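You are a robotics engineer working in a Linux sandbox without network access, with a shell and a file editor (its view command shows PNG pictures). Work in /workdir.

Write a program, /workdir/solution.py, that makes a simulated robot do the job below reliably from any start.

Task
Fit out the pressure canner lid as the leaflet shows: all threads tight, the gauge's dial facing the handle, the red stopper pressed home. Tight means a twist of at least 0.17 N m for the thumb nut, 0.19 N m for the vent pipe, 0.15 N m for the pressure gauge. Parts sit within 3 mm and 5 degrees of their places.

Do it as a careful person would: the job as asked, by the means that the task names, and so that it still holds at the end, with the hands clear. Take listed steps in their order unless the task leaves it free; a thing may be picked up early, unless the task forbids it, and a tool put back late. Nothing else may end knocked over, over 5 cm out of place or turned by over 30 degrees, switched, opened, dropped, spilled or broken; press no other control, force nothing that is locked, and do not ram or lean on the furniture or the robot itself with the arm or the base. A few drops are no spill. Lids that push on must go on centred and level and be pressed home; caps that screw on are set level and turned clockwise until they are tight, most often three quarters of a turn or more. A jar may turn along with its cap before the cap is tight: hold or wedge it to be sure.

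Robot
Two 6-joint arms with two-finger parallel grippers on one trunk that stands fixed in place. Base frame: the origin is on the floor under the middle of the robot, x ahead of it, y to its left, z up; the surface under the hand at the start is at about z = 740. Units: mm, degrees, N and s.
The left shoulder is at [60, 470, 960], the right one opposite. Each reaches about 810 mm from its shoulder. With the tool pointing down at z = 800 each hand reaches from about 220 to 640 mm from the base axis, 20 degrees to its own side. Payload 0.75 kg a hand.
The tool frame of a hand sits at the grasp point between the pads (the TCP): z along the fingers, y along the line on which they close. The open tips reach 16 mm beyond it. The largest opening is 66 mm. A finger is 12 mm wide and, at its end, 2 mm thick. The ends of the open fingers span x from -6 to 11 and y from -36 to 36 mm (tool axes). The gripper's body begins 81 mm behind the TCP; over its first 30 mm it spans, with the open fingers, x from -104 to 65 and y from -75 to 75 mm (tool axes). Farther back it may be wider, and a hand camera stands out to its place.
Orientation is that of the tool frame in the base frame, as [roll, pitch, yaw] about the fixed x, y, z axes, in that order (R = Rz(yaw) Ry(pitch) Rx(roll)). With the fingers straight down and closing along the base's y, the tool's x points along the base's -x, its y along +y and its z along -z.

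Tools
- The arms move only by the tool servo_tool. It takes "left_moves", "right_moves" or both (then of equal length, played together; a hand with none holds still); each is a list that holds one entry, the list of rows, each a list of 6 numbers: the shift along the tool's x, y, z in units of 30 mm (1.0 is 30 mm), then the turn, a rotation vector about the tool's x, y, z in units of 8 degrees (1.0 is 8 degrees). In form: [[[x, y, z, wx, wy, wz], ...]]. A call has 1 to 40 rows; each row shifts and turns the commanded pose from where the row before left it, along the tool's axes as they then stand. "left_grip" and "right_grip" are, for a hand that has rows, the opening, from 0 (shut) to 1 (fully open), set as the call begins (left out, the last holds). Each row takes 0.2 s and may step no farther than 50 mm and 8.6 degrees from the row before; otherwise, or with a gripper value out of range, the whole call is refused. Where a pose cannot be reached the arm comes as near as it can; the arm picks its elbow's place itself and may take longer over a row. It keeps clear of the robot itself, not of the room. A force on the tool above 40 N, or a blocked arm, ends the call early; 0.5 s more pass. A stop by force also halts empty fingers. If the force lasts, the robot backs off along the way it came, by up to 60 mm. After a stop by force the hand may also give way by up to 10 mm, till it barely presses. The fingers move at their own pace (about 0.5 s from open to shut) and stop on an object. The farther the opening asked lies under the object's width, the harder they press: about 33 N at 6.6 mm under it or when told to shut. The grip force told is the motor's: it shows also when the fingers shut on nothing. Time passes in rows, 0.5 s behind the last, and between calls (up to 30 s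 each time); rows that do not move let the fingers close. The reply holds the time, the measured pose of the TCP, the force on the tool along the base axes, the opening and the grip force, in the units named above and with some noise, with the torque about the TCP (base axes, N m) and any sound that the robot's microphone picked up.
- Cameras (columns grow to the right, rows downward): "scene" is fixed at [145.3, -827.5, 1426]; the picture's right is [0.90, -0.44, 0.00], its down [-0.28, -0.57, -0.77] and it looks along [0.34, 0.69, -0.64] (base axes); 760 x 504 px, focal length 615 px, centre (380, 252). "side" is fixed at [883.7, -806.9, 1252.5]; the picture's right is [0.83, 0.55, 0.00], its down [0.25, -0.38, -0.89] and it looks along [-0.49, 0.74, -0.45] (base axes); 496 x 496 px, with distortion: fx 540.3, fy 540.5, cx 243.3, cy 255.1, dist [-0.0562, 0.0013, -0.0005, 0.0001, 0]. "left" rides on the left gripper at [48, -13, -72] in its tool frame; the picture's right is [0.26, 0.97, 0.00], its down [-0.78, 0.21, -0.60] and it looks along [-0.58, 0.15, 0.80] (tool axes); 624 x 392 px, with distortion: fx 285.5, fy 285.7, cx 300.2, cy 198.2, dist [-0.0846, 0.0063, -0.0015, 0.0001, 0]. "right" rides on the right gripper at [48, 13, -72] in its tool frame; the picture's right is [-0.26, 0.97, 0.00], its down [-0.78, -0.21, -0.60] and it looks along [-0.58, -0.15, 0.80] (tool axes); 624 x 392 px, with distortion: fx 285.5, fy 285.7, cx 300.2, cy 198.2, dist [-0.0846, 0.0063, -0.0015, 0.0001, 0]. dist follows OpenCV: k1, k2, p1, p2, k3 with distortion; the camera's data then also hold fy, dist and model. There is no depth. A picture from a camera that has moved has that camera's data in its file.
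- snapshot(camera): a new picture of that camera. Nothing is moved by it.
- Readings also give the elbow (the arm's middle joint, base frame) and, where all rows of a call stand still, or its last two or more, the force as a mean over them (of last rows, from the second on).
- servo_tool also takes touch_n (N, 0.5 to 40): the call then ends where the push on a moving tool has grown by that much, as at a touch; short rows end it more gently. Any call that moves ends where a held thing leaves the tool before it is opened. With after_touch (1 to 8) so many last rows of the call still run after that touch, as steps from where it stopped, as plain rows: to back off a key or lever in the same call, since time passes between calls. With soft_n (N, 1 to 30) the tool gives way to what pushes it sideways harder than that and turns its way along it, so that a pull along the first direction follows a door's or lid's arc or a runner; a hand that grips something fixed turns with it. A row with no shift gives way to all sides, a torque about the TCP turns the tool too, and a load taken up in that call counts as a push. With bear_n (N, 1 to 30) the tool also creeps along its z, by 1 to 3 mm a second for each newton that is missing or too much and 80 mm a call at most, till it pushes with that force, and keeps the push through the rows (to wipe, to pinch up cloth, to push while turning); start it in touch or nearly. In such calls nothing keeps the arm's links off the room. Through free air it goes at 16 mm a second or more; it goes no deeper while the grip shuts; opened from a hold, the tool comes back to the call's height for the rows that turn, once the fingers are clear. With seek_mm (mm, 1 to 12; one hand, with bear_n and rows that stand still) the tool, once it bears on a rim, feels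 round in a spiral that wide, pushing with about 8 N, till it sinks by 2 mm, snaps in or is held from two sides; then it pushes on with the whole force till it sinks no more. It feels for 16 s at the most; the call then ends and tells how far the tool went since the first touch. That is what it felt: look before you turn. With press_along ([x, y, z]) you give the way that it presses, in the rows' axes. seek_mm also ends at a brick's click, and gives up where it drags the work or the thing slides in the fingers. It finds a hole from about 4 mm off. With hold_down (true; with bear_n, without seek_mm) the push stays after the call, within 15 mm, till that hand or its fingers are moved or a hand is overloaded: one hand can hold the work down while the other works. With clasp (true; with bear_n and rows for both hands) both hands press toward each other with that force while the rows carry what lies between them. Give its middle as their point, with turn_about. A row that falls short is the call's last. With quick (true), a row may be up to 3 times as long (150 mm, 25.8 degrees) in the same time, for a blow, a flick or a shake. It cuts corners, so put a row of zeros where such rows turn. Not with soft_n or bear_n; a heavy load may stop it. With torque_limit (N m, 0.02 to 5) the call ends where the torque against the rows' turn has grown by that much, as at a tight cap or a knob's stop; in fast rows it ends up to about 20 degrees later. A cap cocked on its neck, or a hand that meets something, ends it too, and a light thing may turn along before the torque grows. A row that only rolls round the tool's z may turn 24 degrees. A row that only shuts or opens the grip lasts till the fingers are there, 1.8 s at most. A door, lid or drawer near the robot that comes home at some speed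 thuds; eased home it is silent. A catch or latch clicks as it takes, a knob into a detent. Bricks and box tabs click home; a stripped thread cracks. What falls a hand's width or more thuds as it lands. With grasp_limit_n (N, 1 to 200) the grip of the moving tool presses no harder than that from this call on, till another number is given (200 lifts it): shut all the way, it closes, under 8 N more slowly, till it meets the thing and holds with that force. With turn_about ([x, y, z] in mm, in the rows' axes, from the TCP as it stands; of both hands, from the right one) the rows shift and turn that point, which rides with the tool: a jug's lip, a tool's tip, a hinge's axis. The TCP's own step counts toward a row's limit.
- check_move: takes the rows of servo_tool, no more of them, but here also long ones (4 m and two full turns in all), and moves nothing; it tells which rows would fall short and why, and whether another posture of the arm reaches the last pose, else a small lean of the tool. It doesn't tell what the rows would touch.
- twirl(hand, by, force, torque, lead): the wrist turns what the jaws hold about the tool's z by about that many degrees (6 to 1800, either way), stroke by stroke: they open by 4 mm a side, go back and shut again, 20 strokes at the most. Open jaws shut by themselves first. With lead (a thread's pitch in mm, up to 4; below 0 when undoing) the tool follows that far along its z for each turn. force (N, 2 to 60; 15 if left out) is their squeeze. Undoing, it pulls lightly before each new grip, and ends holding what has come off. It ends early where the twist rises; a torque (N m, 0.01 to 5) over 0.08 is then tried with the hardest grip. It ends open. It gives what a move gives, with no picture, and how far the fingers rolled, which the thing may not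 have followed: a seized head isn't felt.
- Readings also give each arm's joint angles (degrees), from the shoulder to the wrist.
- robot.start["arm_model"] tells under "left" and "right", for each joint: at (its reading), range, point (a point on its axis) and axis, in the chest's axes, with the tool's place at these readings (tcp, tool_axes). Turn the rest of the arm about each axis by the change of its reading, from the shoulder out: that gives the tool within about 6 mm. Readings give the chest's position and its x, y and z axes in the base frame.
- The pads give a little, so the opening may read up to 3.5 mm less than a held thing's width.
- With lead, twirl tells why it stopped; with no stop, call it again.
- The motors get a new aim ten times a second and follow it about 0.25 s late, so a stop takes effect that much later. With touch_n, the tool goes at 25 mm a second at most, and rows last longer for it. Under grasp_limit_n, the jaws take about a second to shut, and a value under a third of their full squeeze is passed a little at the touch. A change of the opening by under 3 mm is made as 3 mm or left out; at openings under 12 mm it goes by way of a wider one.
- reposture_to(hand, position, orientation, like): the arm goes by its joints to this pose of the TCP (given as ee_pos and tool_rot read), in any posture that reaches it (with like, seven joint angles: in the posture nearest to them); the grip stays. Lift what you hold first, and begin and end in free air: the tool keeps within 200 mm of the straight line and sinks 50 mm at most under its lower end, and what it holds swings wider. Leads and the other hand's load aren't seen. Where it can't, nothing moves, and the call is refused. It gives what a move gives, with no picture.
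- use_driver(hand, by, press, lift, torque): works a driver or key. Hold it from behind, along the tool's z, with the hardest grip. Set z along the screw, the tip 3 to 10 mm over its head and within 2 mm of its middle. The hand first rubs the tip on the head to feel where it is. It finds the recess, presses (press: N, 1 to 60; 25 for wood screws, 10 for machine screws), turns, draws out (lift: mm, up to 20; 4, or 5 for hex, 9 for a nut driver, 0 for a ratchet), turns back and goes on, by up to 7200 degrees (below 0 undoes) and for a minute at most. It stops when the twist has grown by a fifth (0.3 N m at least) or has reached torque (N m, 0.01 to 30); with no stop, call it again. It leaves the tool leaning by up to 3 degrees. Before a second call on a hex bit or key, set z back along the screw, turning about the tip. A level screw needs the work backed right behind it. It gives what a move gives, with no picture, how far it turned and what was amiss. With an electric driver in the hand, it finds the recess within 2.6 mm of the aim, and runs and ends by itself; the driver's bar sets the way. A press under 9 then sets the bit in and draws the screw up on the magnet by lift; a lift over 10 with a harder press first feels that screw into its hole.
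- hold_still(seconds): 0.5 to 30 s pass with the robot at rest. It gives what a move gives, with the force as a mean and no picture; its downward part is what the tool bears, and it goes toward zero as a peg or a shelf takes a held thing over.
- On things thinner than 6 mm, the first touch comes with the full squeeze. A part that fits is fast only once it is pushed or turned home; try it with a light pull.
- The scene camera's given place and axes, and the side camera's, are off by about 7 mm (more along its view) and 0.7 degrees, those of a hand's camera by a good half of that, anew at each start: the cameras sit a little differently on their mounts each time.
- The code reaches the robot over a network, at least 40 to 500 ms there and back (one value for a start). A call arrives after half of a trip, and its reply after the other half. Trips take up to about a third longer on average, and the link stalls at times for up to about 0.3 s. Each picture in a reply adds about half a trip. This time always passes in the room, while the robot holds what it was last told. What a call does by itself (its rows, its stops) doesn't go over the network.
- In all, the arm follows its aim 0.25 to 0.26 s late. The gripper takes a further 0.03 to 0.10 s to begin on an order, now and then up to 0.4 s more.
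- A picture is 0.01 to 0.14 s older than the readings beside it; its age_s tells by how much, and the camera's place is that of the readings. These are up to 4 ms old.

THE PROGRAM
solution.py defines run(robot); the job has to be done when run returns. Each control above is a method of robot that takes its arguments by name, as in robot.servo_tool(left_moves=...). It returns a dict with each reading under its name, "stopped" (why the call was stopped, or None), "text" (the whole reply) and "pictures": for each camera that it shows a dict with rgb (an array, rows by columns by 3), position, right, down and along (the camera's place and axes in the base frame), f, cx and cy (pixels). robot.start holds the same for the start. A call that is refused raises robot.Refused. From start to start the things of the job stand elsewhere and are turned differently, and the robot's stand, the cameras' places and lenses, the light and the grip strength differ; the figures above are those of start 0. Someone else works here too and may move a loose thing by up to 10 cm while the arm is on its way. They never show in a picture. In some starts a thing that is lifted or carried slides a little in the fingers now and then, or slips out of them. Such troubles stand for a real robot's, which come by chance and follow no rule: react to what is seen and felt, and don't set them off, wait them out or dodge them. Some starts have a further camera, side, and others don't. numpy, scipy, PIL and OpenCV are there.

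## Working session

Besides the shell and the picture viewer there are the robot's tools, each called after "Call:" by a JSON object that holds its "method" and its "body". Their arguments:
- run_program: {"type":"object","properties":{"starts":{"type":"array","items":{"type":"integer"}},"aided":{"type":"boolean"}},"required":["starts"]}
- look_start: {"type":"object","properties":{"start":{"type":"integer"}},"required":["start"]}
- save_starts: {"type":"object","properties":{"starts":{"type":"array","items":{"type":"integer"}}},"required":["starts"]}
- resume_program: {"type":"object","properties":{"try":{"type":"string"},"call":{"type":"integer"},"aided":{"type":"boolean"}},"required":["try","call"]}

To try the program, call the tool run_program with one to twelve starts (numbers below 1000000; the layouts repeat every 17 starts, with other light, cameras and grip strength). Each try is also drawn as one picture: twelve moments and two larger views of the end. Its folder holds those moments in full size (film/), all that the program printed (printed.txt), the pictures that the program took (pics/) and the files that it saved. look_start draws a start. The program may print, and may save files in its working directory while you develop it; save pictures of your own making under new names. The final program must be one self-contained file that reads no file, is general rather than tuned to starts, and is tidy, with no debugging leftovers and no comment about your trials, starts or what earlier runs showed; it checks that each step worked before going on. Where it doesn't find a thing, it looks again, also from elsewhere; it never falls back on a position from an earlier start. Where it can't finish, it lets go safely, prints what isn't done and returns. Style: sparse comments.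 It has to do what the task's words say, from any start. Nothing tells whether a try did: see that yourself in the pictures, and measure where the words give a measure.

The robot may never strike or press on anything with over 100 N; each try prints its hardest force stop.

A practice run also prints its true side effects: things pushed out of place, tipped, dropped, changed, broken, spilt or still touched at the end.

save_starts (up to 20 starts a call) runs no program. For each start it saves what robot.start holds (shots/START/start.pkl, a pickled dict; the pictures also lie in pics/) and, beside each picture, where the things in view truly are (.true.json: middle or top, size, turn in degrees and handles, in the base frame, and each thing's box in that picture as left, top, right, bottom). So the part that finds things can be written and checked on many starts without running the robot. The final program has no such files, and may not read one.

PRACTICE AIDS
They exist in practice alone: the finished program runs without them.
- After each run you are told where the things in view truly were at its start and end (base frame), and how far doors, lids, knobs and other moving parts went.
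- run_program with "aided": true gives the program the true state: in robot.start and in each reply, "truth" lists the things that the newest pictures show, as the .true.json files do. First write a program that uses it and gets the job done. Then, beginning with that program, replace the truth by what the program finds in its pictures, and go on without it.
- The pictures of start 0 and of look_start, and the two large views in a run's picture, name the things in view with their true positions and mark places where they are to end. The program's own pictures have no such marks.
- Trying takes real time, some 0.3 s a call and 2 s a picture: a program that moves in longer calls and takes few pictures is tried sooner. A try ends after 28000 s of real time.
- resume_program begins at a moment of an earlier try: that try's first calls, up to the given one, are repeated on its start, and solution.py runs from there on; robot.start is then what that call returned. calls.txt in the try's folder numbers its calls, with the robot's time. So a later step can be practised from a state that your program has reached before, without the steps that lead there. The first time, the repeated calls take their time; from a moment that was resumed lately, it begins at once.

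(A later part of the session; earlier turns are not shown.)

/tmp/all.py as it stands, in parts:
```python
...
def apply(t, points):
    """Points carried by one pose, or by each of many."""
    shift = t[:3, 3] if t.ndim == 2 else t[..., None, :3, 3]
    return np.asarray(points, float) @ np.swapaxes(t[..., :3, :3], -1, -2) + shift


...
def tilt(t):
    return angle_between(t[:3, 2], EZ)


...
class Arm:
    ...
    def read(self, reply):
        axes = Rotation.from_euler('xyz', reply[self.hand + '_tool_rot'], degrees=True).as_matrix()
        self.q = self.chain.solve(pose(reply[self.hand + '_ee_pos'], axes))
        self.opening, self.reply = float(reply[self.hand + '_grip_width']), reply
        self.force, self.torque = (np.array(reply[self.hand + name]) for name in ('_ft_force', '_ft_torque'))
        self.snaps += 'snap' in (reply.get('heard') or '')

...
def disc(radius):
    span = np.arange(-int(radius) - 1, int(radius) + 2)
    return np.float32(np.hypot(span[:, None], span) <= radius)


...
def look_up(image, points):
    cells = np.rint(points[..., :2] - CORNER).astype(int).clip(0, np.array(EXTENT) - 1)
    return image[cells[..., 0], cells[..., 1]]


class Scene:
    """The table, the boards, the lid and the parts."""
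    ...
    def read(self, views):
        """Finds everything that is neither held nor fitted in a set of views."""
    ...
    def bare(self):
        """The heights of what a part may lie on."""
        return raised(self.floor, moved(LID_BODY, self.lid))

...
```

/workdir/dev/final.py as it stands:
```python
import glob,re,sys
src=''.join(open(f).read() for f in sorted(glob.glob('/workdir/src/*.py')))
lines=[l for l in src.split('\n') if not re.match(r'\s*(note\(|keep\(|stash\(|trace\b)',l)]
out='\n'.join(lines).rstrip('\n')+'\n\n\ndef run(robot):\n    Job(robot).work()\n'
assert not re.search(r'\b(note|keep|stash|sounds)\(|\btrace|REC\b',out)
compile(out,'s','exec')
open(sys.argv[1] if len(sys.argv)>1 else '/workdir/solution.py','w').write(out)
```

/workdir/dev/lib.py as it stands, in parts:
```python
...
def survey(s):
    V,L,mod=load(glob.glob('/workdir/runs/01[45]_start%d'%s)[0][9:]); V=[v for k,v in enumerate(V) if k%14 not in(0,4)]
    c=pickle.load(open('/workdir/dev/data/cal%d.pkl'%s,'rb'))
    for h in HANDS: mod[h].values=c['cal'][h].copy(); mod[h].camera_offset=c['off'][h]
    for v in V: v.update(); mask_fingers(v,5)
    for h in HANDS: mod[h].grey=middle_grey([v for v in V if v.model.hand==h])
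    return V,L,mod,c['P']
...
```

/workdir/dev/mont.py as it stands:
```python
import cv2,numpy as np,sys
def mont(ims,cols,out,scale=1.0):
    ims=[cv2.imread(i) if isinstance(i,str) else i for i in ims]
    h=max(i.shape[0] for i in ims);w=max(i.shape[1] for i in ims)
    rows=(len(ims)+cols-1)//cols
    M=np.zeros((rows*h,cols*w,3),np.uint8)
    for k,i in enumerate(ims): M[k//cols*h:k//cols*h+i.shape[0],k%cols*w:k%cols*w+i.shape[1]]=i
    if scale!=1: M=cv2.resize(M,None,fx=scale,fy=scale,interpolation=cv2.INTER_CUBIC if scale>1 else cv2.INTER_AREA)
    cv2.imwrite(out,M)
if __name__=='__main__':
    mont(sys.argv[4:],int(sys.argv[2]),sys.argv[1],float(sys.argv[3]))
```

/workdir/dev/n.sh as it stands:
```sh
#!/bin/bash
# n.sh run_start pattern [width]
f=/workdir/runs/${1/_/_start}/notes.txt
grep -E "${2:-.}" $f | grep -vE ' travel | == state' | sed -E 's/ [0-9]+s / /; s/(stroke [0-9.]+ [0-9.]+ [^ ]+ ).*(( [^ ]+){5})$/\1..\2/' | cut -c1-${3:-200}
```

```bash
cd /workdir && cat > dev/t65.py <<'E'
exec(open('/workdir/dev/lib.py').read())
cv2.setNumThreads(1)
old=Scene.judged
def judged(self,kind,place,score):
    points, ground = apply(place, kind.points), cv2.erode(self.bare(), np.uint8(disc(6)))
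    sunk=(look_up(ground, points) - points[:, 2]).max()
    if score>0.8*kind.sure and sunk>2.5: print('  ',kind.name,'score %.2f'%score,'sunk %.1f'%sunk,apply(place,kind.middle),'tilt %.0f'%tilt(place))
    return old(self,kind,place,score)
Scene.judged=judged
for s in map(int,sys.argv[1:]):
    V,L,mod,P=survey(s); S=Scene(); print(s); S.read(V)
E
(timeout 560 python3 dev/t65.py 15 0 1 2 3 4 5 6 7 > /tmp/a.txt 2>&1 & timeout 560 python3 dev/t65.py 8 9 10 11 12 13 14 16 > /tmp/b.txt 2>&1 ; wait); cat /tmp/a.txt /tmp/b.txt
```

```text
15
0
1
2
3
4
   thumb nut score 1.40 sunk 2.9 [307.24 364.53 757.08] tilt 0
5
6
   handle score 1.23 sunk 3.6 [658.87 319.16 757.05] tilt 6
7
8
9
10
11
12
13
14
16
```

```bash
cd /workdir && cat dev/t64.py; dev/n.sh 028_17 '#(37[0-9]|38[0-9]|39[0-9]) ' 220; cat dev/show.py | head -30
```

```text
exec(open('/workdir/dev/raw.py').read())
V,sc,st,mod=raw('035_1700'); ih=inverse(screwing_grasp(NUT).tool); ims=[]
for n in (460,479,487,500):
    v=V[n]; v.opening=23.5; mask_fingers(v,5); v.layers=None
    if n==460: p,s=search(NUT.shape,[v.tool@ih],[v],2,2,2); p=along_sight(p,v,NUT.middle,apply(v.tool@ih,NUT.middle)[2]); ih=inverse(v.tool)@p; continue
    mid=apply(ih,NUT.middle); shifts=lattice(steps(12,1),[0],steps(12,1))@v.tool[:3,:3].T; R=[]
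    for s in range(-70,71,10):
        start=v.tool@turned(ih,s*EY,mid); m=match(NUT.shape,start,v,shifts); start=shifted(start,shifts[m.argmax()])
        place,share,_=fit(NUT.shape,start,[v],(2,.6,2,1.5,3,1.5),REACHES[2:],v.tool[:3,:3]); R.append((share/2+match(NUT.shape,place,v)[0],s,place))
    print(n,' '.join('%d:%.2f'%(r[1],r[0]) for r in R)); b=max(R,key=lambda r:r[0]); q=inverse(v.tool)@b[2]; print('   ',apply(q,NUT.middle)-mid,rotvec((q@inverse(ih))[:3,:3]),'down',-v.tool[2,:3])
    ims.append(crop(v,apply(b[2],NUT.middle),26,300,[(apply(b[2],outline(NUT.shape,apply(inverse(b[2]),v.eye))[0]),(255,0,255))]))
mont(ims,3,'v/a.png')
#371 locate thumb nut 1.33 1.50 [-0.5 -0.1 0.1] 180.00 173.97 180.00
#371 pick thumb nut left 7.69 (0, 0, 8) lean 15.00 165.00
#376 last look 1.45 [0.8 0.6 0.0] 0.07
#379 shut [-0.7 -0.8 0.6] 23.40 24.40
#380 hold thumb nut fresh 1.23 [2.0 0.2 9.8] [-0.2 0.2 -0.1] [-0.1 0.5 -0.0] 23.40
#382 hold thumb nut  1.24 [2.1 0.1 9.7] [0.1 -0.0 -0.1] [-0.1 0.0 -0.0] 23.40
#382 direct left inf 165.55
#382 hand over thumb nut left [418.0 -56.8 919.0] (0, 0, 8) 0.00 165.55
#385 hold thumb nut  0.65 [2.1 0.0 9.8] [0.0 -0.1 0.1] [-0.0 -0.0 -0.0] 23.40
#393 sees 0.83 [0.6 -0.2 3.1] 1.70 [0.0 1.0 0.0 1.0 1.0 1.0 1.0]
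#395 sees 0.76 [0.1 0.1 0.1] 0.83 [0.0 1.0 0.0 1.0 1.0 1.0 1.0]
#398 shut [-0.7 -0.2 -0.7] 23.60 24.40
# show.py run cols scale call[:half] ...   pictures with the kept overlays; half = crop about the overlay
import sys,glob,pickle,cv2,numpy as np,os
sys.path.insert(0,'/workdir/dev')
from mont import mont
run=sys.argv[1]; cols=int(sys.argv[2]); size=int(sys.argv[3]); ims=[]; cache={}
for a in sys.argv[4:]:
    if '_' in a: run=a; continue
    d=glob.glob('/workdir/runs/'+run.replace('_','_start'))[0]
    if d not in cache: cache[d]=pickle.load(open(d+'/log.pkl','rb'))
    L=cache[d]; shots=[n+1 for n,l in enumerate(L['log']) for c in l[2]['pictures']]
    pngs=[f for f in sorted(glob.glob(d+'/pics/*.png'),key=lambda f:int(os.path.basename(f).split('_')[0])) if not os.path.basename(f).startswith('000')]
    mode=a[-1] if a[-1] in 'cdnm' else ''; n=int(a.rstrip('cdnm')); k=max(i for i,s in enumerate(shots) if s<=n); n=shots[k]
    im=cv2.imread(pngs[k]); K=[x[1] for x in L['kept'] if x[0]==n]
    if mode in('c','d','m') and K:
        u=K[0]; c=(u.min(0)+u.max(0))/2; h=max((u.max(0)-u.min(0)).max()*(0.8 if mode!='d' else 1.6),40); s=size/(2*h); w=hh=size
    else: c=np.array([312,196.]); s=size/624; w,hh=size,int(392*s)
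    M=np.array([[-s,0,w/2+s*c[0]],[0,-s,hh/2+s*c[1]]]); im=cv2.warpAffine(im,M,(w,hh),flags=cv2.INTER_CUBIC)
    if mode not in('n','m'):
        for u,col in zip(K,[(255,0,255),(0,255,0),(0,200,255)]*3):
            for x in u@M[:,:2].T+M[:,2]:
                if np.abs(x).max()<5000: cv2.circle(im,tuple(np.round(x*8).astype(int).tolist()),5,col,-1,cv2.LINE_AA,3)
    cv2.putText(im,run+' #%d'%n,(3,14),0,0.5,(0,0,255),1,cv2.LINE_AA); ims.append(im)
mont(ims,cols,'/workdir/v/a.png')
```

```bash
cd /workdir && python3 dev/t63.py raw; python3 dev/show.py x 2 400 028_17 385c 385m; cat > /tmp/t.py <<'E'
import sys
sys.argv=['x','028_17']
src=open('/workdir/dev/t63.py').read()
exec(src)
E
python3 dev/t63.py 028_17
```

```text
460 1.1629751 [ 0.58  0.58 18.84] [-1.4  -0.17  2.4 ] [ 0.13  0.05 -0.06] 23.5 0.1s
467 1.1507072 [ 2.07  0.9  17.02] [0.1  0.12 0.58] [-0.19 -0.08 -0.02] 23.5 0.2s
479 0.6504072 [ 3.52  0.84 14.4 ] [-2.88  0.05  1.  ] [-0.28 58.92  0.16] 23.5 0.2s
487 0.65118337 [ 2.72  0.54 15.67] [-3.7  -0.24  2.28] [-0.13 59.06  0.04] 23.5 0.2s
500 0.6051697 [ 2.56  0.54 19.08] [-3.31 -0.23  4.81] [-0.14 48.08  0.03] 23.5 0.2s
028_17 385 thumb nut  0.66397077 [ 0.64  0.06 10.73] [-1.77  0.02  0.76] [ -0.17 -15.98  -0.11] 23.4
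39 holds
```

View /workdir/v/a.png

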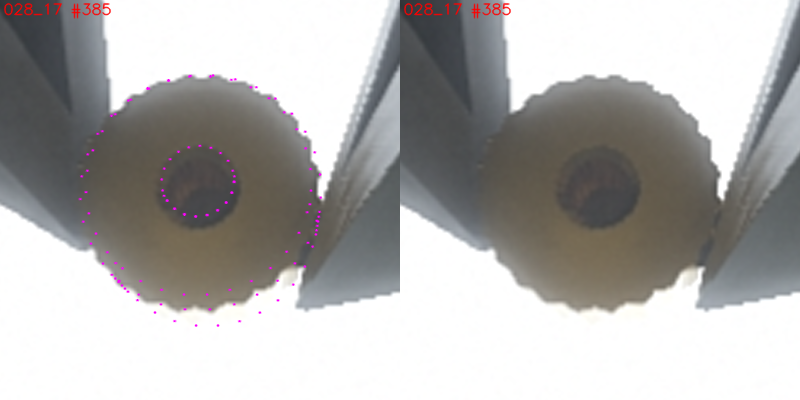

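```bash
cd /workdir && python3 dev/final.py && python3 dev/lint.py; awk 'length>120' solution.py; wc -l solution.py; cp solution.py dev/final_b.py; diff dev/final_a.py solution.py; python3 -c "import ast;ast.parse(open('solution.py').read())"
```

```text
unused globals ['run']
unused methods []
unread attrs {'wide'}
unknown attrs {'SPREAD'}
long lines 0
2411 solution.py
1183a1184,1193
>     def supports(self):
>         """The same with the bar of the fitted handle."""
>         bars = [p.kind.shape[0].moved(p.place) for p in self.parts if p.kind is HANDLE and p.on_lid is not None]
>         return raised(self.bare(), bars)
> 
>     def judged(self, kind, place, score):
>         """A find and its score; what would be sunk into the ground is something else."""
>         points, ground = apply(place, kind.points), cv2.erode(self.bare(), np.uint8(disc(6)))
>         return place, score * ((look_up(ground, points) - points[:, 2]).max() < 6)
> 
1216c1226
<         ground = self.bare()[::CELL, ::CELL]
---
>         ground = self.supports()[::CELL, ::CELL]
1219c1229
<         free &= raised(0 * self.ground, others)[::CELL, ::CELL] == 0
---
>         free &= raised(0 * self.ground, others)[::CELL, ::CELL] < ground + 1
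1223c1233,1234
<             place, score = search_part(kind, GRID[cell], ground[cell], views, near is not None and rank < 2)
---
>             anyhow = near is not None and rank < 2
>             place, score = self.judged(kind, *search_part(kind, GRID[cell], ground[cell], views, anyhow))
1431a1443
> SWINGS = (8, 16, 26, 37, 48, 59)
1556,1557c1568,1570
<             known = search(kind.shape, [part.place], views, 4, 3, 5)
<             place, score = search_part(kind, mark[:2], look_up(scene.bare(), mark), views, known[1] < kind.sure)
---
>             known = scene.judged(kind, *search(kind.shape, [part.place], views, 4, 3, 5))
>             ground = min(look_up(scene.supports(), mark), mark[2])
>             place, score = scene.judged(kind, *search_part(kind, mark[:2], ground, views, known[1] < kind.sure))
1614,1617c1627,1630
<         on_pad, shifts = inverse(pad) @ view.tool @ part.in_hand, np.outer(steps(3 if fresh else 9, 1), axes[:, 2])
<         turns = [(0.03, [bank, 0, 0]) for bank in ((0, -6, 6, -12, 12, -17, 17) if kind is HANDLE else (0,))]
<         if kind is not STOPPER:  # its outline is too round to tell a swing
<             turns += [(0.12 + abs(swing) / 600, [0, swing, 0]) for swing in (-8, 8, -16, 16, -26, 26)]
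---
>         on_pad, slides = inverse(pad) @ view.tool @ part.in_hand, steps(3 if fresh else 9, 1)
>         turns = [(0.03, [bank, 0, 0], 0) for bank in ((0, -6, 6, -12, 12, -17, 17) if kind is HANDLE else (0,))]
>         swings = () if kind is STOPPER else SWINGS[:3 if fresh else None]  # a stopper's outline does not tell a swing
>         turns += [(0.12 + swing / 600, [0, side * swing, 0], swing // 12) for swing in swings for side in (-1, 1)]
1619,1620c1632,1633
<         for margin, turn in turns:
<             start = pad @ pose(rotation=rot(turn))
---
>         for margin, turn, aside in turns:
>             start, shifts = pad @ pose(rotation=rot(turn)), lattice(steps(aside, 1), [0], slides) @ axes.T
1674c1687,1688
<             if threaded and (lean > 12 or norm(apply(given, 11 * EZ)[:2]) > 7):
---
>             by_the_tips = kind is NUT and apply(part.in_hand, kind.middle)[2] > 14.5
>             if threaded and (lean > 12 or norm(apply(given, 11 * EZ)[:2]) > 7 or by_the_tips):
1940,1941c1954,1955
<         if norm(self.foot(part)[:2, 3] - site.spot[:2]) > 5:
<             raise Trouble('the %s is beside its place' % site.name)
---
>         if norm(self.foot(part)[:2, 3] - site.spot[:2]) > 5 or tilt(self.foot(part)) > (12 if site.twist else 30):
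>             raise Trouble('the %s is askew or beside its place' % site.name)
2305c2319
<         work, arm = self.work_left(), None
---
>         work, arm, again = self.work_left(), None, bool(self.begun)
2310c2324
<             if self.done and not part.arm:
---
>             if self.done and not part.arm and not (again and self.scene.over_lid(part.place)):
```

Call:
{"method": "run_program", "body": {"starts": [1708,1709,1710,1711,1712,1713,1714,1715]}}

```text
start 1708: the program ran to its end; ended at 1911 s after 1312 calls; force stops 0; side effects: none; picture: runs/037_start1708/film.png
truly, at the start (base frame, mm): canner lid middle [522.0, -8.0, 780.0], turned -89.0 degrees; bridge handle middle [619.0, 283.0, 767.0], turned -76.0 degrees; sealing washer middle [480.0, 298.0, 759.0], turned -92.0 degrees; sealing washer middle [477.0, 238.0, 759.0], turned -92.0 degrees; pressure regulator middle [643.0, -306.0, 773.0], turned -55.0 degrees; weight ring middle [411.0, -282.0, 755.0], turned 87.0 degrees; weight ring middle [403.0, -363.0, 755.0], turned -177.0 degrees; thumb nut middle [345.0, 263.0, 753.0], turned -136.0 degrees; thumb nut middle [474.0, 361.0, 758.0], turned 73.0 degrees; vent pipe middle [408.0, 329.0, 759.0], turned -168.0 degrees; pressure gauge middle [495.0, -317.0, 761.0], turned 154.0 degrees; safety stopper middle [452.0, 183.0, 759.0], turned -175.0 degrees; canner parts board middle [509.0, 266.0, 751.0], turned -92.0 degrees; canner parts board middle [506.0, -282.0, 749.0], turned -91.0 degrees
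truly, at the end (base frame, mm): canner lid middle [488.0, -4.0, 780.0], turned -90.0 degrees; bridge handle middle [488.0, -4.0, 793.0], turned -89.0 degrees; sealing washer middle [563.0, -4.0, 784.0], turned 107.0 degrees; sealing washer middle [415.0, 26.0, 784.0], turned 75.0 degrees; pressure regulator middle [415.0, 25.0, 827.0], turned -53.0 degrees; weight ring middle [415.0, 25.0, 824.0], turned -136.0 degrees; weight ring middle [415.0, 25.0, 814.0], turned -24.0 degrees; thumb nut middle [488.0, 54.0, 818.0], turned -78.0 degrees; thumb nut middle [488.0, -62.0, 818.0], turned 24.0 degrees; vent pipe middle [416.0, 26.0, 808.0], turned -64.0 degrees; pressure gauge middle [564.0, -4.0, 823.0], turned -89.0 degrees; safety stopper middle [422.0, -54.0, 787.0], turned 40.0 degrees; canner parts board middle [506.0, -282.0, 749.0], turned -91.0 degrees; canner parts board middle [509.0, 267.0, 751.0], turned -92.0 degrees
Setback: stopped in row 5 (left hand): the held thing left the tool; the commanded pose is now the measured one

start 1709: the program ran to its end; ended at 2252 s after 1200 calls; force stops 0; side effects: none; picture: runs/037_start1709/film.png
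truly, at the start (base frame, mm): canner lid middle [468.0, -52.0, 780.0], turned -89.0 degrees; bridge handle middle [556.0, 304.0, 767.0], turned -59.0 degrees; sealing washer middle [421.0, 266.0, 759.0], turned -89.0 degrees; sealing washer middle [422.0, 206.0, 759.0], turned -89.0 degrees; pressure regulator middle [381.0, -289.0, 773.0], turned 125.0 degrees; weight ring middle [477.0, -345.0, 755.0], turned 6.0 degrees; weight ring middle [360.0, -405.0, 755.0], turned -107.0 degrees; thumb nut middle [293.0, 161.0, 753.0], turned -163.0 degrees; thumb nut middle [333.0, 115.0, 753.0], turned 8.0 degrees; vent pipe middle [383.0, 239.0, 759.0], turned 80.0 degrees; pressure gauge middle [547.0, -412.0, 761.0], turned -141.0 degrees; safety stopper middle [405.0, 167.0, 759.0], turned -157.0 degrees; canner parts board middle [457.0, -329.0, 749.0], turned -92.0 degrees; canner parts board middle [452.0, 237.0, 751.0], turned -89.0 degrees
truly, at the end (base frame, mm): canner lid middle [434.0, -49.0, 780.0], turned -87.0 degrees; bridge handle middle [433.0, -49.0, 793.0], turned -87.0 degrees; sealing washer middle [509.0, -44.0, 784.0], turned -160.0 degrees; sealing washer middle [361.0, -23.0, 784.0], turned 120.0 degrees; pressure regulator middle [361.0, -23.0, 827.0], turned -25.0 degrees; weight ring middle [361.0, -23.0, 814.0], turned -142.0 degrees; weight ring middle [361.0, -23.0, 824.0], turned -48.0 degrees; thumb nut middle [430.0, 9.0, 818.0], turned -78.0 degrees; thumb nut middle [437.0, -107.0, 818.0], turned 47.0 degrees; vent pipe middle [360.0, -23.0, 808.0], turned -11.0 degrees; pressure gauge middle [510.0, -45.0, 823.0], turned -87.0 degrees; safety stopper middle [370.0, -103.0, 787.0], turned -94.0 degrees; canner parts board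 middle [457.0, -328.0, 749.0], turned -93.0 degrees; canner parts board middle [452.0, 237.0, 751.0], turned -89.0 degrees

start 1710: the program ran to its end; ended at 2496 s after 1420 calls; force stops 0; side effects: none; picture: runs/037_start1710/film.png
truly, at the start (base frame, mm): canner lid middle [491.0, 1.0, 780.0], turned 86.0 degrees; bridge handle middle [693.0, 314.0, 762.0], turned 54.0 degrees; sealing washer middle [475.0, 310.0, 759.0], turned -90.0 degrees; sealing washer middle [475.0, 250.0, 759.0], turned -90.0 degrees; pressure regulator middle [494.0, -259.0, 773.0], turned -166.0 degrees; weight ring middle [357.0, -329.0, 755.0], turned -95.0 degrees; weight ring middle [481.0, -385.0, 755.0], turned 28.0 degrees; thumb nut middle [357.0, 271.0, 758.0], turned 37.0 degrees; thumb nut middle [405.0, 177.0, 758.0], turned -1.0 degrees; vent pipe middle [540.0, 381.0, 759.0], turned -5.0 degrees; pressure gauge middle [426.0, -311.0, 761.0], turned -112.0 degrees; safety stopper middle [472.0, 360.0, 759.0], turned 100.0 degrees; canner parts board middle [505.0, -280.0, 749.0], turned -90.0 degrees; canner parts board middle [505.0, 280.0, 751.0], turned -90.0 degrees
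truly, at the end (base frame, mm): canner lid middle [457.0, 2.0, 780.0], turned 83.0 degrees; bridge handle middle [457.0, 2.0, 793.0], turned -97.0 degrees; sealing washer middle [382.0, 11.0, 784.0], turned -67.0 degrees; sealing washer middle [525.0, -36.0, 784.0], turned 93.0 degrees; pressure regulator middle [526.0, -36.0, 827.0], turned 126.0 degrees; weight ring middle [525.0, -35.0, 824.0], turned 160.0 degrees; weight ring middle [526.0, -36.0, 814.0], turned -24.0 degrees; thumb nut middle [464.0, 60.0, 818.0], turned 136.0 degrees; thumb nut middle [451.0, -56.0, 818.0], turned 126.0 degrees; vent pipe middle [525.0, -36.0, 808.0], turned 40.0 degrees; pressure gauge middle [382.0, 11.0, 823.0], turned 85.0 degrees; safety stopper middle [528.0, 44.0, 787.0], turned 163.0 degrees; canner parts board middle [505.0, -280.0, 749.0], turned -90.0 degrees; canner parts board middle [505.0, 280.0, 751.0], turned -90.0 degrees
Setback: the washer of the vent is not in its place

start 1711: the program ran to its end; ended at 1870 s after 1219 calls; force stops 0; side effects: none; picture: runs/037_start1711/film.png
truly, at the start (base frame, mm): canner lid middle [525.0, -100.0, 780.0], turned -90.0 degrees; bridge handle middle [682.0, 209.0, 763.0], turned 141.0 degrees; sealing washer middle [473.0, 207.0, 759.0], turned -91.0 degrees; sealing washer middle [472.0, 147.0, 759.0], turned -91.0 degrees; pressure regulator middle [542.0, -483.0, 773.0], turned -164.0 degrees; weight ring middle [480.0, -397.0, 755.0], turned -18.0 degrees; weight ring middle [561.0, -381.0, 755.0], turned 62.0 degrees; thumb nut middle [312.0, 124.0, 748.0], turned -104.0 degrees; thumb nut middle [395.0, 78.0, 758.0], turned -3.0 degrees; vent pipe middle [383.0, 291.0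, 754.0], turned 106.0 degrees; pressure gauge middle [624.0, -378.0, 761.0], turned 70.0 degrees; safety stopper middle [555.0, 265.0, 759.0], turned 21.0 degrees; canner parts board middle [503.0, 176.0, 751.0], turned -91.0 degrees
truly, at the end (base frame, mm): canner lid middle [495.0, -98.0, 780.0], turned -91.0 degrees; bridge handle middle [495.0, -99.0, 793.0], turned 88.0 degrees; sealing washer middle [424.0, -66.0, 784.0], turned -140.0 degrees; sealing washer middle [571.0, -100.0, 784.0], turned -167.0 degrees; pressure regulator middle [424.0, -66.0, 827.0], turned 47.0 degrees; weight ring middle [425.0, -66.0, 824.0], turned 99.0 degrees; weight ring middle [425.0, -65.0, 814.0], turned 72.0 degrees; thumb nut middle [497.0, -40.0, 818.0], turned -145.0 degrees; thumb nut middle [494.0, -156.0, 818.0], turned -96.0 degrees; vent pipe middle [424.0, -67.0, 808.0], turned 70.0 degrees; pressure gauge middle [571.0, -100.0, 823.0], turned -91.0 degrees; safety stopper middle [428.0, -147.0, 787.0], turned 80.0 degrees; canner parts board middle [499.0, -374.0, 749.0], turned -93.0 degrees

start 1712: the program ran to its end; ended at 1890 s after 1217 calls; force stops 1, the hardest at 40 N; side effects: none; picture: runs/037_start1712/film.png
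truly, at the start (base frame, mm): canner lid middle [451.0, -3.0, 780.0], turned -91.0 degrees; bridge handle middle [576.0, 344.0, 767.0], turned 136.0 degrees; sealing washer middle [427.0, 320.0, 759.0], turned -92.0 degrees; sealing washer middle [425.0, 260.0, 759.0], turned -92.0 degrees; pressure regulator middle [308.0, -312.0, 773.0], turned 177.0 degrees; weight ring middle [592.0, -272.0, 755.0], turned 96.0 degrees; weight ring middle [582.0, -384.0, 755.0], turned -92.0 degrees; thumb nut middle [430.0, 195.0, 758.0], turned 134.0 degrees; thumb nut middle [273.0, 337.0, 748.0], turned 98.0 degrees; vent pipe middle [355.0, 209.0, 759.0], turned -161.0 degrees; pressure gauge middle [477.0, -360.0, 761.0], turned -26.0 degrees; safety stopper middle [480.0, 275.0, 759.0], turned 110.0 degrees; canner parts board middle [455.0, -280.0, 749.0], turned -90.0 degrees; canner parts board middle [456.0, 289.0, 751.0], turned -92.0 degrees; canner lid leaflet middle [728.0, 12.0, 873.0], turned -90.0 degrees
truly, at the end (base frame, mm): canner lid middle [421.0, -2.0, 780.0], turned -88.0 degrees; bridge handle middle [421.0, -2.0, 793.0], turned 92.0 degrees; sealing washer middle [348.0, 26.0, 784.0], turned 120.0 degrees; sealing washer middle [496.0, 1.0, 784.0], turned 0.0 degrees; pressure regulator middle [349.0, 26.0, 827.0], turned -16.0 degrees; weight ring middle [349.0, 26.0, 824.0], turned -146.0 degrees; weight ring middle [349.0, 26.0, 814.0], turned -91.0 degrees; thumb nut middle [419.0, 56.0, 818.0], turned -16.0 degrees; thumb nut middle [423.0, -60.0, 818.0], turned -129.0 degrees; vent pipe middle [348.0, 26.0, 808.0], turned -44.0 degrees; pressure gauge middle [497.0, 0.0, 823.0], turned -88.0 degrees; safety stopper middle [357.0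, -54.0, 787.0], turned -41.0 degrees; canner parts board middle [456.0, 289.0, 751.0], turned -92.0 degrees; canner parts board middle [455.0, -280.0, 749.0], turned -90.0 degrees
Setback: stopped in row 5 (left hand): the held thing left the tool; the commanded pose is now the measured one
Setback: stopped in row 2 (right hand): the force on the tool passed its limit at 40 N (the readings are from after the stop); the commanded pose is now the measured one
Setback: stopped in row 3 (right hand): the held thing left the tool; the commanded pose is now the measured one

start 1713: the program ran to its end; ended at 2031 s after 1159 calls; force stops 0; side effects: none; picture: runs/037_start1713/film.png
truly, at the start (base frame, mm): canner lid middle [397.0, 59.0, 780.0], turned -89.0 degrees; bridge handle middle [551.0, 330.0, 763.0], turned -23.0 degrees; sealing washer middle [358.0, 373.0, 759.0], turned -93.0 degrees; sealing washer middle [355.0, 313.0, 759.0], turned -93.0 degrees; pressure regulator middle [386.0, -328.0, 773.0], turned 63.0 degrees; weight ring middle [359.0, -237.0, 755.0], turned -177.0 degrees; weight ring middle [279.0, -258.0, 755.0], turned 7.0 degrees; thumb nut middle [289.0, 249.0, 758.0], turned -139.0 degrees; thumb nut middle [376.0, 254.0, 758.0], turned -77.0 degrees; vent pipe middle [354.0, 444.0, 759.0], turned 24.0 degrees; pressure gauge middle [453.0, -258.0, 761.0], turned -130.0 degrees; safety stopper middle [473.0, 434.0, 759.0], turned 127.0 degrees; canner parts board middle [386.0, 342.0, 751.0], turned -93.0 degrees; canner parts board middle [381.0, -224.0, 749.0], turned -85.0 degrees
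truly, at the end (base frame, mm): canner lid middle [363.0, 56.0, 780.0], turned -82.0 degrees; bridge handle middle [363.0, 56.0, 793.0], turned -82.0 degrees; sealing washer middle [288.0, 76.0, 784.0], turned -20.0 degrees; sealing washer middle [438.0, 66.0, 784.0], turned 124.0 degrees; pressure regulator middle [289.0, 76.0, 827.0], turned -142.0 degrees; weight ring middle [289.0, 75.0, 814.0], turned 84.0 degrees; weight ring middle [289.0, 75.0, 824.0], turned 165.0 degrees; thumb nut middle [371.0, -2.0, 818.0], turned 32.0 degrees; thumb nut middle [355.0, 113.0, 818.0], turned 27.0 degrees; vent pipe middle [288.0, 76.0, 808.0], turned -112.0 degrees; pressure gauge middle [439.0, 66.0, 823.0], turned -81.0 degrees; safety stopper middle [305.0, -3.0, 787.0], turned -179.0 degrees; canner parts board middle [386.0, 342.0, 751.0], turned -93.0 degrees; canner parts board middle [381.0, -224.0, 749.0], turned -85.0 degrees; blue t-shirt middle [585.0, -516.0, 768.0], its own corners (two of the hem, then the upper outer ends) [[522.0, -498.0, 742.0], [551.0, -585.0, 742.0], [581.0, -612.0, 741.0], [541.0, -433.0, 741.0]], the middle of its top edge [685.0, -537.0, 742.0], 20% lying open
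Setback: stopped in row 9 (left hand): the held thing left the tool; the commanded pose is now the measured one

start 1714: the program ran to its end; ended at 2027 s after 1320 calls; force stops 0; side effects: none; picture: runs/037_start1714/film.png
truly, at the start (base frame, mm): canner lid middle [490.0, -5.0, 780.0], turned -90.0 degrees; bridge handle middle [640.0, 292.0, 763.0], turned -167.0 degrees; sealing washer middle [475.0, 310.0, 759.0], turned -90.0 degrees; sealing washer middle [475.0, 250.0, 759.0], turned -90.0 degrees; pressure regulator middle [464.0, -249.0, 773.0], turned -76.0 degrees; weight ring middle [603.0, -236.0, 755.0], turned -70.0 degrees; weight ring middle [654.0, -383.0, 753.0], turned 85.0 degrees; thumb nut middle [346.0, 253.0, 754.0], turned -169.0 degrees; thumb nut middle [531.0, 403.0, 748.0], turned 127.0 degrees; vent pipe middle [353.0, 366.0, 755.0], turned 177.0 degrees; pressure gauge middle [393.0, -359.0, 761.0], turned 44.0 degrees; safety stopper middle [431.0, 360.0, 759.0], turned -77.0 degrees; canner parts board middle [505.0, -280.0, 749.0], turned -90.0 degrees; canner parts board middle [505.0, 280.0, 751.0], turned -90.0 degrees; canner lid leaflet middle [781.0, -59.0, 873.0], turned -90.0 degrees
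truly, at the end (base frame, mm): canner lid middle [458.0, -6.0, 780.0], turned -89.0 degrees; bridge handle middle [457.0, -5.0, 793.0], turned 90.0 degrees; sealing washer middle [386.0, 24.0, 784.0], turned -164.0 degrees; sealing washer middle [533.0, -4.0, 784.0], turned 92.0 degrees; pressure regulator middle [385.0, 23.0, 827.0], turned 149.0 degrees; weight ring middle [385.0, 23.0, 814.0], turned 34.0 degrees; weight ring middle [385.0, 23.0, 824.0], turned 105.0 degrees; thumb nut middle [457.0, 52.0, 818.0], turned -94.0 degrees; thumb nut middle [458.0, -64.0, 818.0], turned -176.0 degrees; vent pipe middle [385.0, 24.0, 808.0], turned -84.0 degrees; pressure gauge middle [534.0, -5.0, 823.0], turned -89.0 degrees; safety stopper middle [392.0, -56.0, 787.0], turned -44.0 degrees; canner parts board middle [506.0, 279.0, 751.0], turned -90.0 degrees; canner parts board middle [505.0, -280.0, 749.0], turned -90.0 degrees

start 1715: the program ran to its end; ended at 2149 s after 1194 calls; force stops 0; side effects: none; picture: runs/037_start1715/film.png
truly, at the start (base frame, mm): canner lid middle [452.0, 87.0, 780.0], turned -92.0 degrees; bridge handle middle [569.0, 359.0, 763.0], turned -171.0 degrees; sealing washer middle [407.0, 402.0, 759.0], turned -89.0 degrees; sealing washer middle [408.0, 342.0, 759.0], turned -89.0 degrees; pressure regulator middle [309.0, -233.0, 773.0], turned -177.0 degrees; weight ring middle [569.0, -182.0, 755.0], turned -57.0 degrees; weight ring middle [562.0, -271.0, 755.0], turned 59.0 degrees; thumb nut middle [380.0, 475.0, 758.0], turned 27.0 degrees; thumb nut middle [343.0, 332.0, 758.0], turned 85.0 degrees; vent pipe middle [301.0, 276.0, 759.0], turned -50.0 degrees; pressure gauge middle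 [458.0, -192.0, 761.0], turned 161.0 degrees; safety stopper middle [508.0, 506.0, 750.0], turned -174.0 degrees; canner parts board middle [455.0, -180.0, 749.0], turned -90.0 degrees; canner parts board middle [438.0, 372.0, 751.0], turned -89.0 degrees; canner lid leaflet middle [737.0, 80.0, 873.0], turned -87.0 degrees
truly, at the end (base frame, mm): canner lid middle [429.0, 76.0, 780.0], turned -91.0 degrees; bridge handle middle [428.0, 75.0, 793.0], turned -91.0 degrees; sealing washer middle [357.0, 108.0, 784.0], turned -120.0 degrees; sealing washer middle [504.0, 74.0, 784.0], turned -166.0 degrees; pressure regulator middle [357.0, 107.0, 827.0], turned -90.0 degrees; weight ring middle [356.0, 107.0, 814.0], turned -137.0 degrees; weight ring middle [357.0, 106.0, 824.0], turned -76.0 degrees; thumb nut middle [430.0, 134.0, 818.0], turned -37.0 degrees; thumb nut middle [427.0, 18.0, 818.0], turned 121.0 degrees; vent pipe middle [357.0, 107.0, 808.0], turned -159.0 degrees; pressure gauge middle [505.0, 74.0, 823.0], turned -90.0 degrees; safety stopper middle [361.0, 27.0, 787.0], turned -20.0 degrees; canner parts board middle [438.0, 372.0, 751.0], turned -89.0 degrees; canner parts board middle [455.0, -180.0, 749.0], turned -90.0 degrees
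```

View /workdir/runs/037_start1712/film.png

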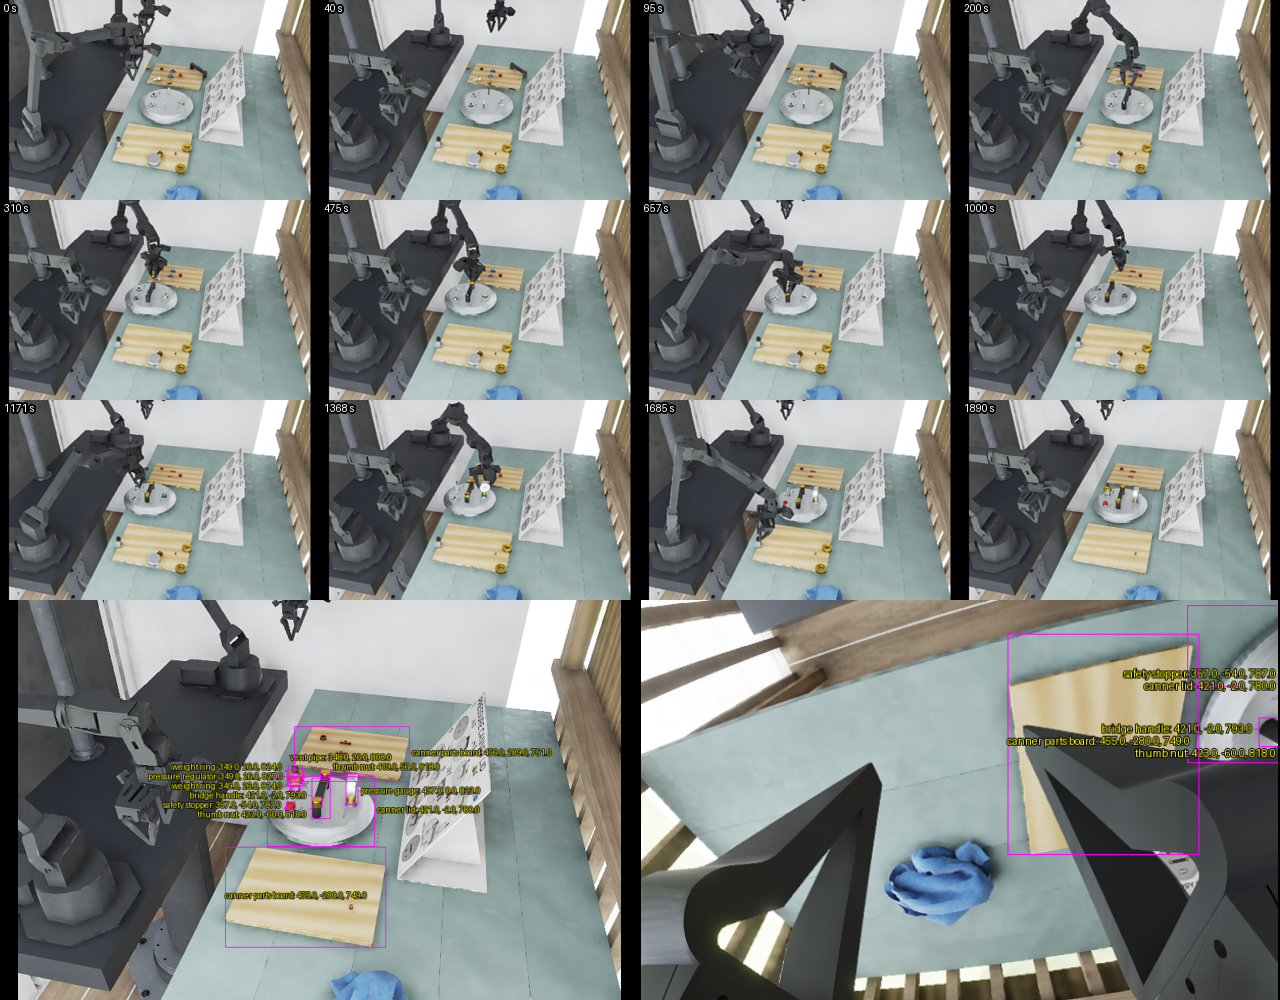

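```bash
cd /workdir; ls runs/037_start1712; for s in 1708 1710 1712 1713; do echo == $s; grep -n -i "stop" runs/037_start$s/calls.txt | head; done; head -5 runs/037_start1712/calls.txt; cat dev/pics.py
```

```text
calls.txt
film
film.png
pics
printed.txt
solution.py
== 1708
== 1710
== 1712
== 1713
1 0.8 s reposture_to
2 1.6 s reposture_to
3 5.1 s servo_tool
4 5.9 s reposture_to
5 8.7 s servo_tool
# pics.py run cols width call...   raw pictures of a run without a log
import sys,glob,cv2,numpy as np
sys.path.insert(0,'/workdir/dev')
from mont import mont
d='/workdir/runs/'+sys.argv[1].replace('_','_start'); w=int(sys.argv[3]); ims=[]
for n in sys.argv[4:]:
    c=n.endswith('c'); n=n.rstrip('c')
    f=glob.glob(d+'/pics/%03d_*.png'%int(n))[0]; im=cv2.imread(f)[::-1,::-1]
    if c: im=im[90:330,(190 if 'left' in f else 150):][:,:300]
    im=cv2.resize(im,(w,int(w*392/624) if not c else int(w*.8)),interpolation=cv2.INTER_CUBIC if c else cv2.INTER_AREA); cv2.putText(im,f.split('/')[-1][:-4],(3,14),0,0.5,(0,0,255),1,cv2.LINE_AA); ims.append(im)
mont(ims,int(sys.argv[2]),'/workdir/v/a.png')
```

```bash
cd /workdir && ls runs/037_start1712/pics | sed 's/.png//' | grep -v json | sort -n | tr '\n' ' ' | sed 's/_left/L/g;s/_right/R/g'; echo; python3 - <<'E'
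import re
L=[l.split() for l in open('/workdir/runs/037_start1712/calls.txt')]
import collections
print(collections.Counter(l[3] for l in L))
print([l for l in L if len(l)>4][:10])
E
```

```text
000L 000R 000_scene 000_side 008L 012L 015L 019L 022L 026L 029L 033L 036L 040L 043L 047L 053R 057R 060R 064R 067R 071R 074R 078R 081R 085R 088R 092R 099L 102L 106L 110L 112L 117L 130L 137L 140L 144L 147L 151L 169L 173L 176L 179L 183L 187L 189L 194L 205L 218L 236L 253L 270L 287L 305L 322L 343L 346L 350L 356L 358L 361L 365R 370R 372R 378R 383R 391R 394R 397R 401R 403R 407R 420R 432R 449R 466R 482R 499R 515R 534R 556L 559L 562L 566L 568L 573L 581L 587L 590L 593L 596L 599L 604L 606L 610L 621L 627L 630L 633L 636L 640L 644L 655L 658L 661L 664L 667L 670L 673L 677L 680L 683L 687R 691R 693R 699R 705R 722R 734R 746R 764R 782R 801R 823R 826R 829R 833R 835R 847R 850R 853R 856R 859R 862R 865R 870R 872R 875R 879L 883L 885L 892L 898L 924L 936L 952L 966L 981L 996L 1010L 1025L 1048R 1051R 1056L 1059L 1062L 1066L 1068L 1072L 1079L 1085L 1088L 1091L 1106L 1109L 1112L 1115L 1118L 1133L 1136L 1141R 1144R 1148R 1154R 1156R 1160R 1170R 1178L 1181L 1186R 1189R 1192R 1199R 1201R 1205R 1220R 1228L 1231L 1236R 1239R 1242R 1246R 1248R 1252R 1263R 1272L 1275L 
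Counter({'servo_tool': 852, 'snapshot': 194, 'reposture_to': 171})
[]
```

```bash
cd /workdir && python3 dev/pics.py 037_1712 4 390 655 658 661 664 667 677 823 826 829 833 835 847 850 853 862 870
```

```text
(no output)
```

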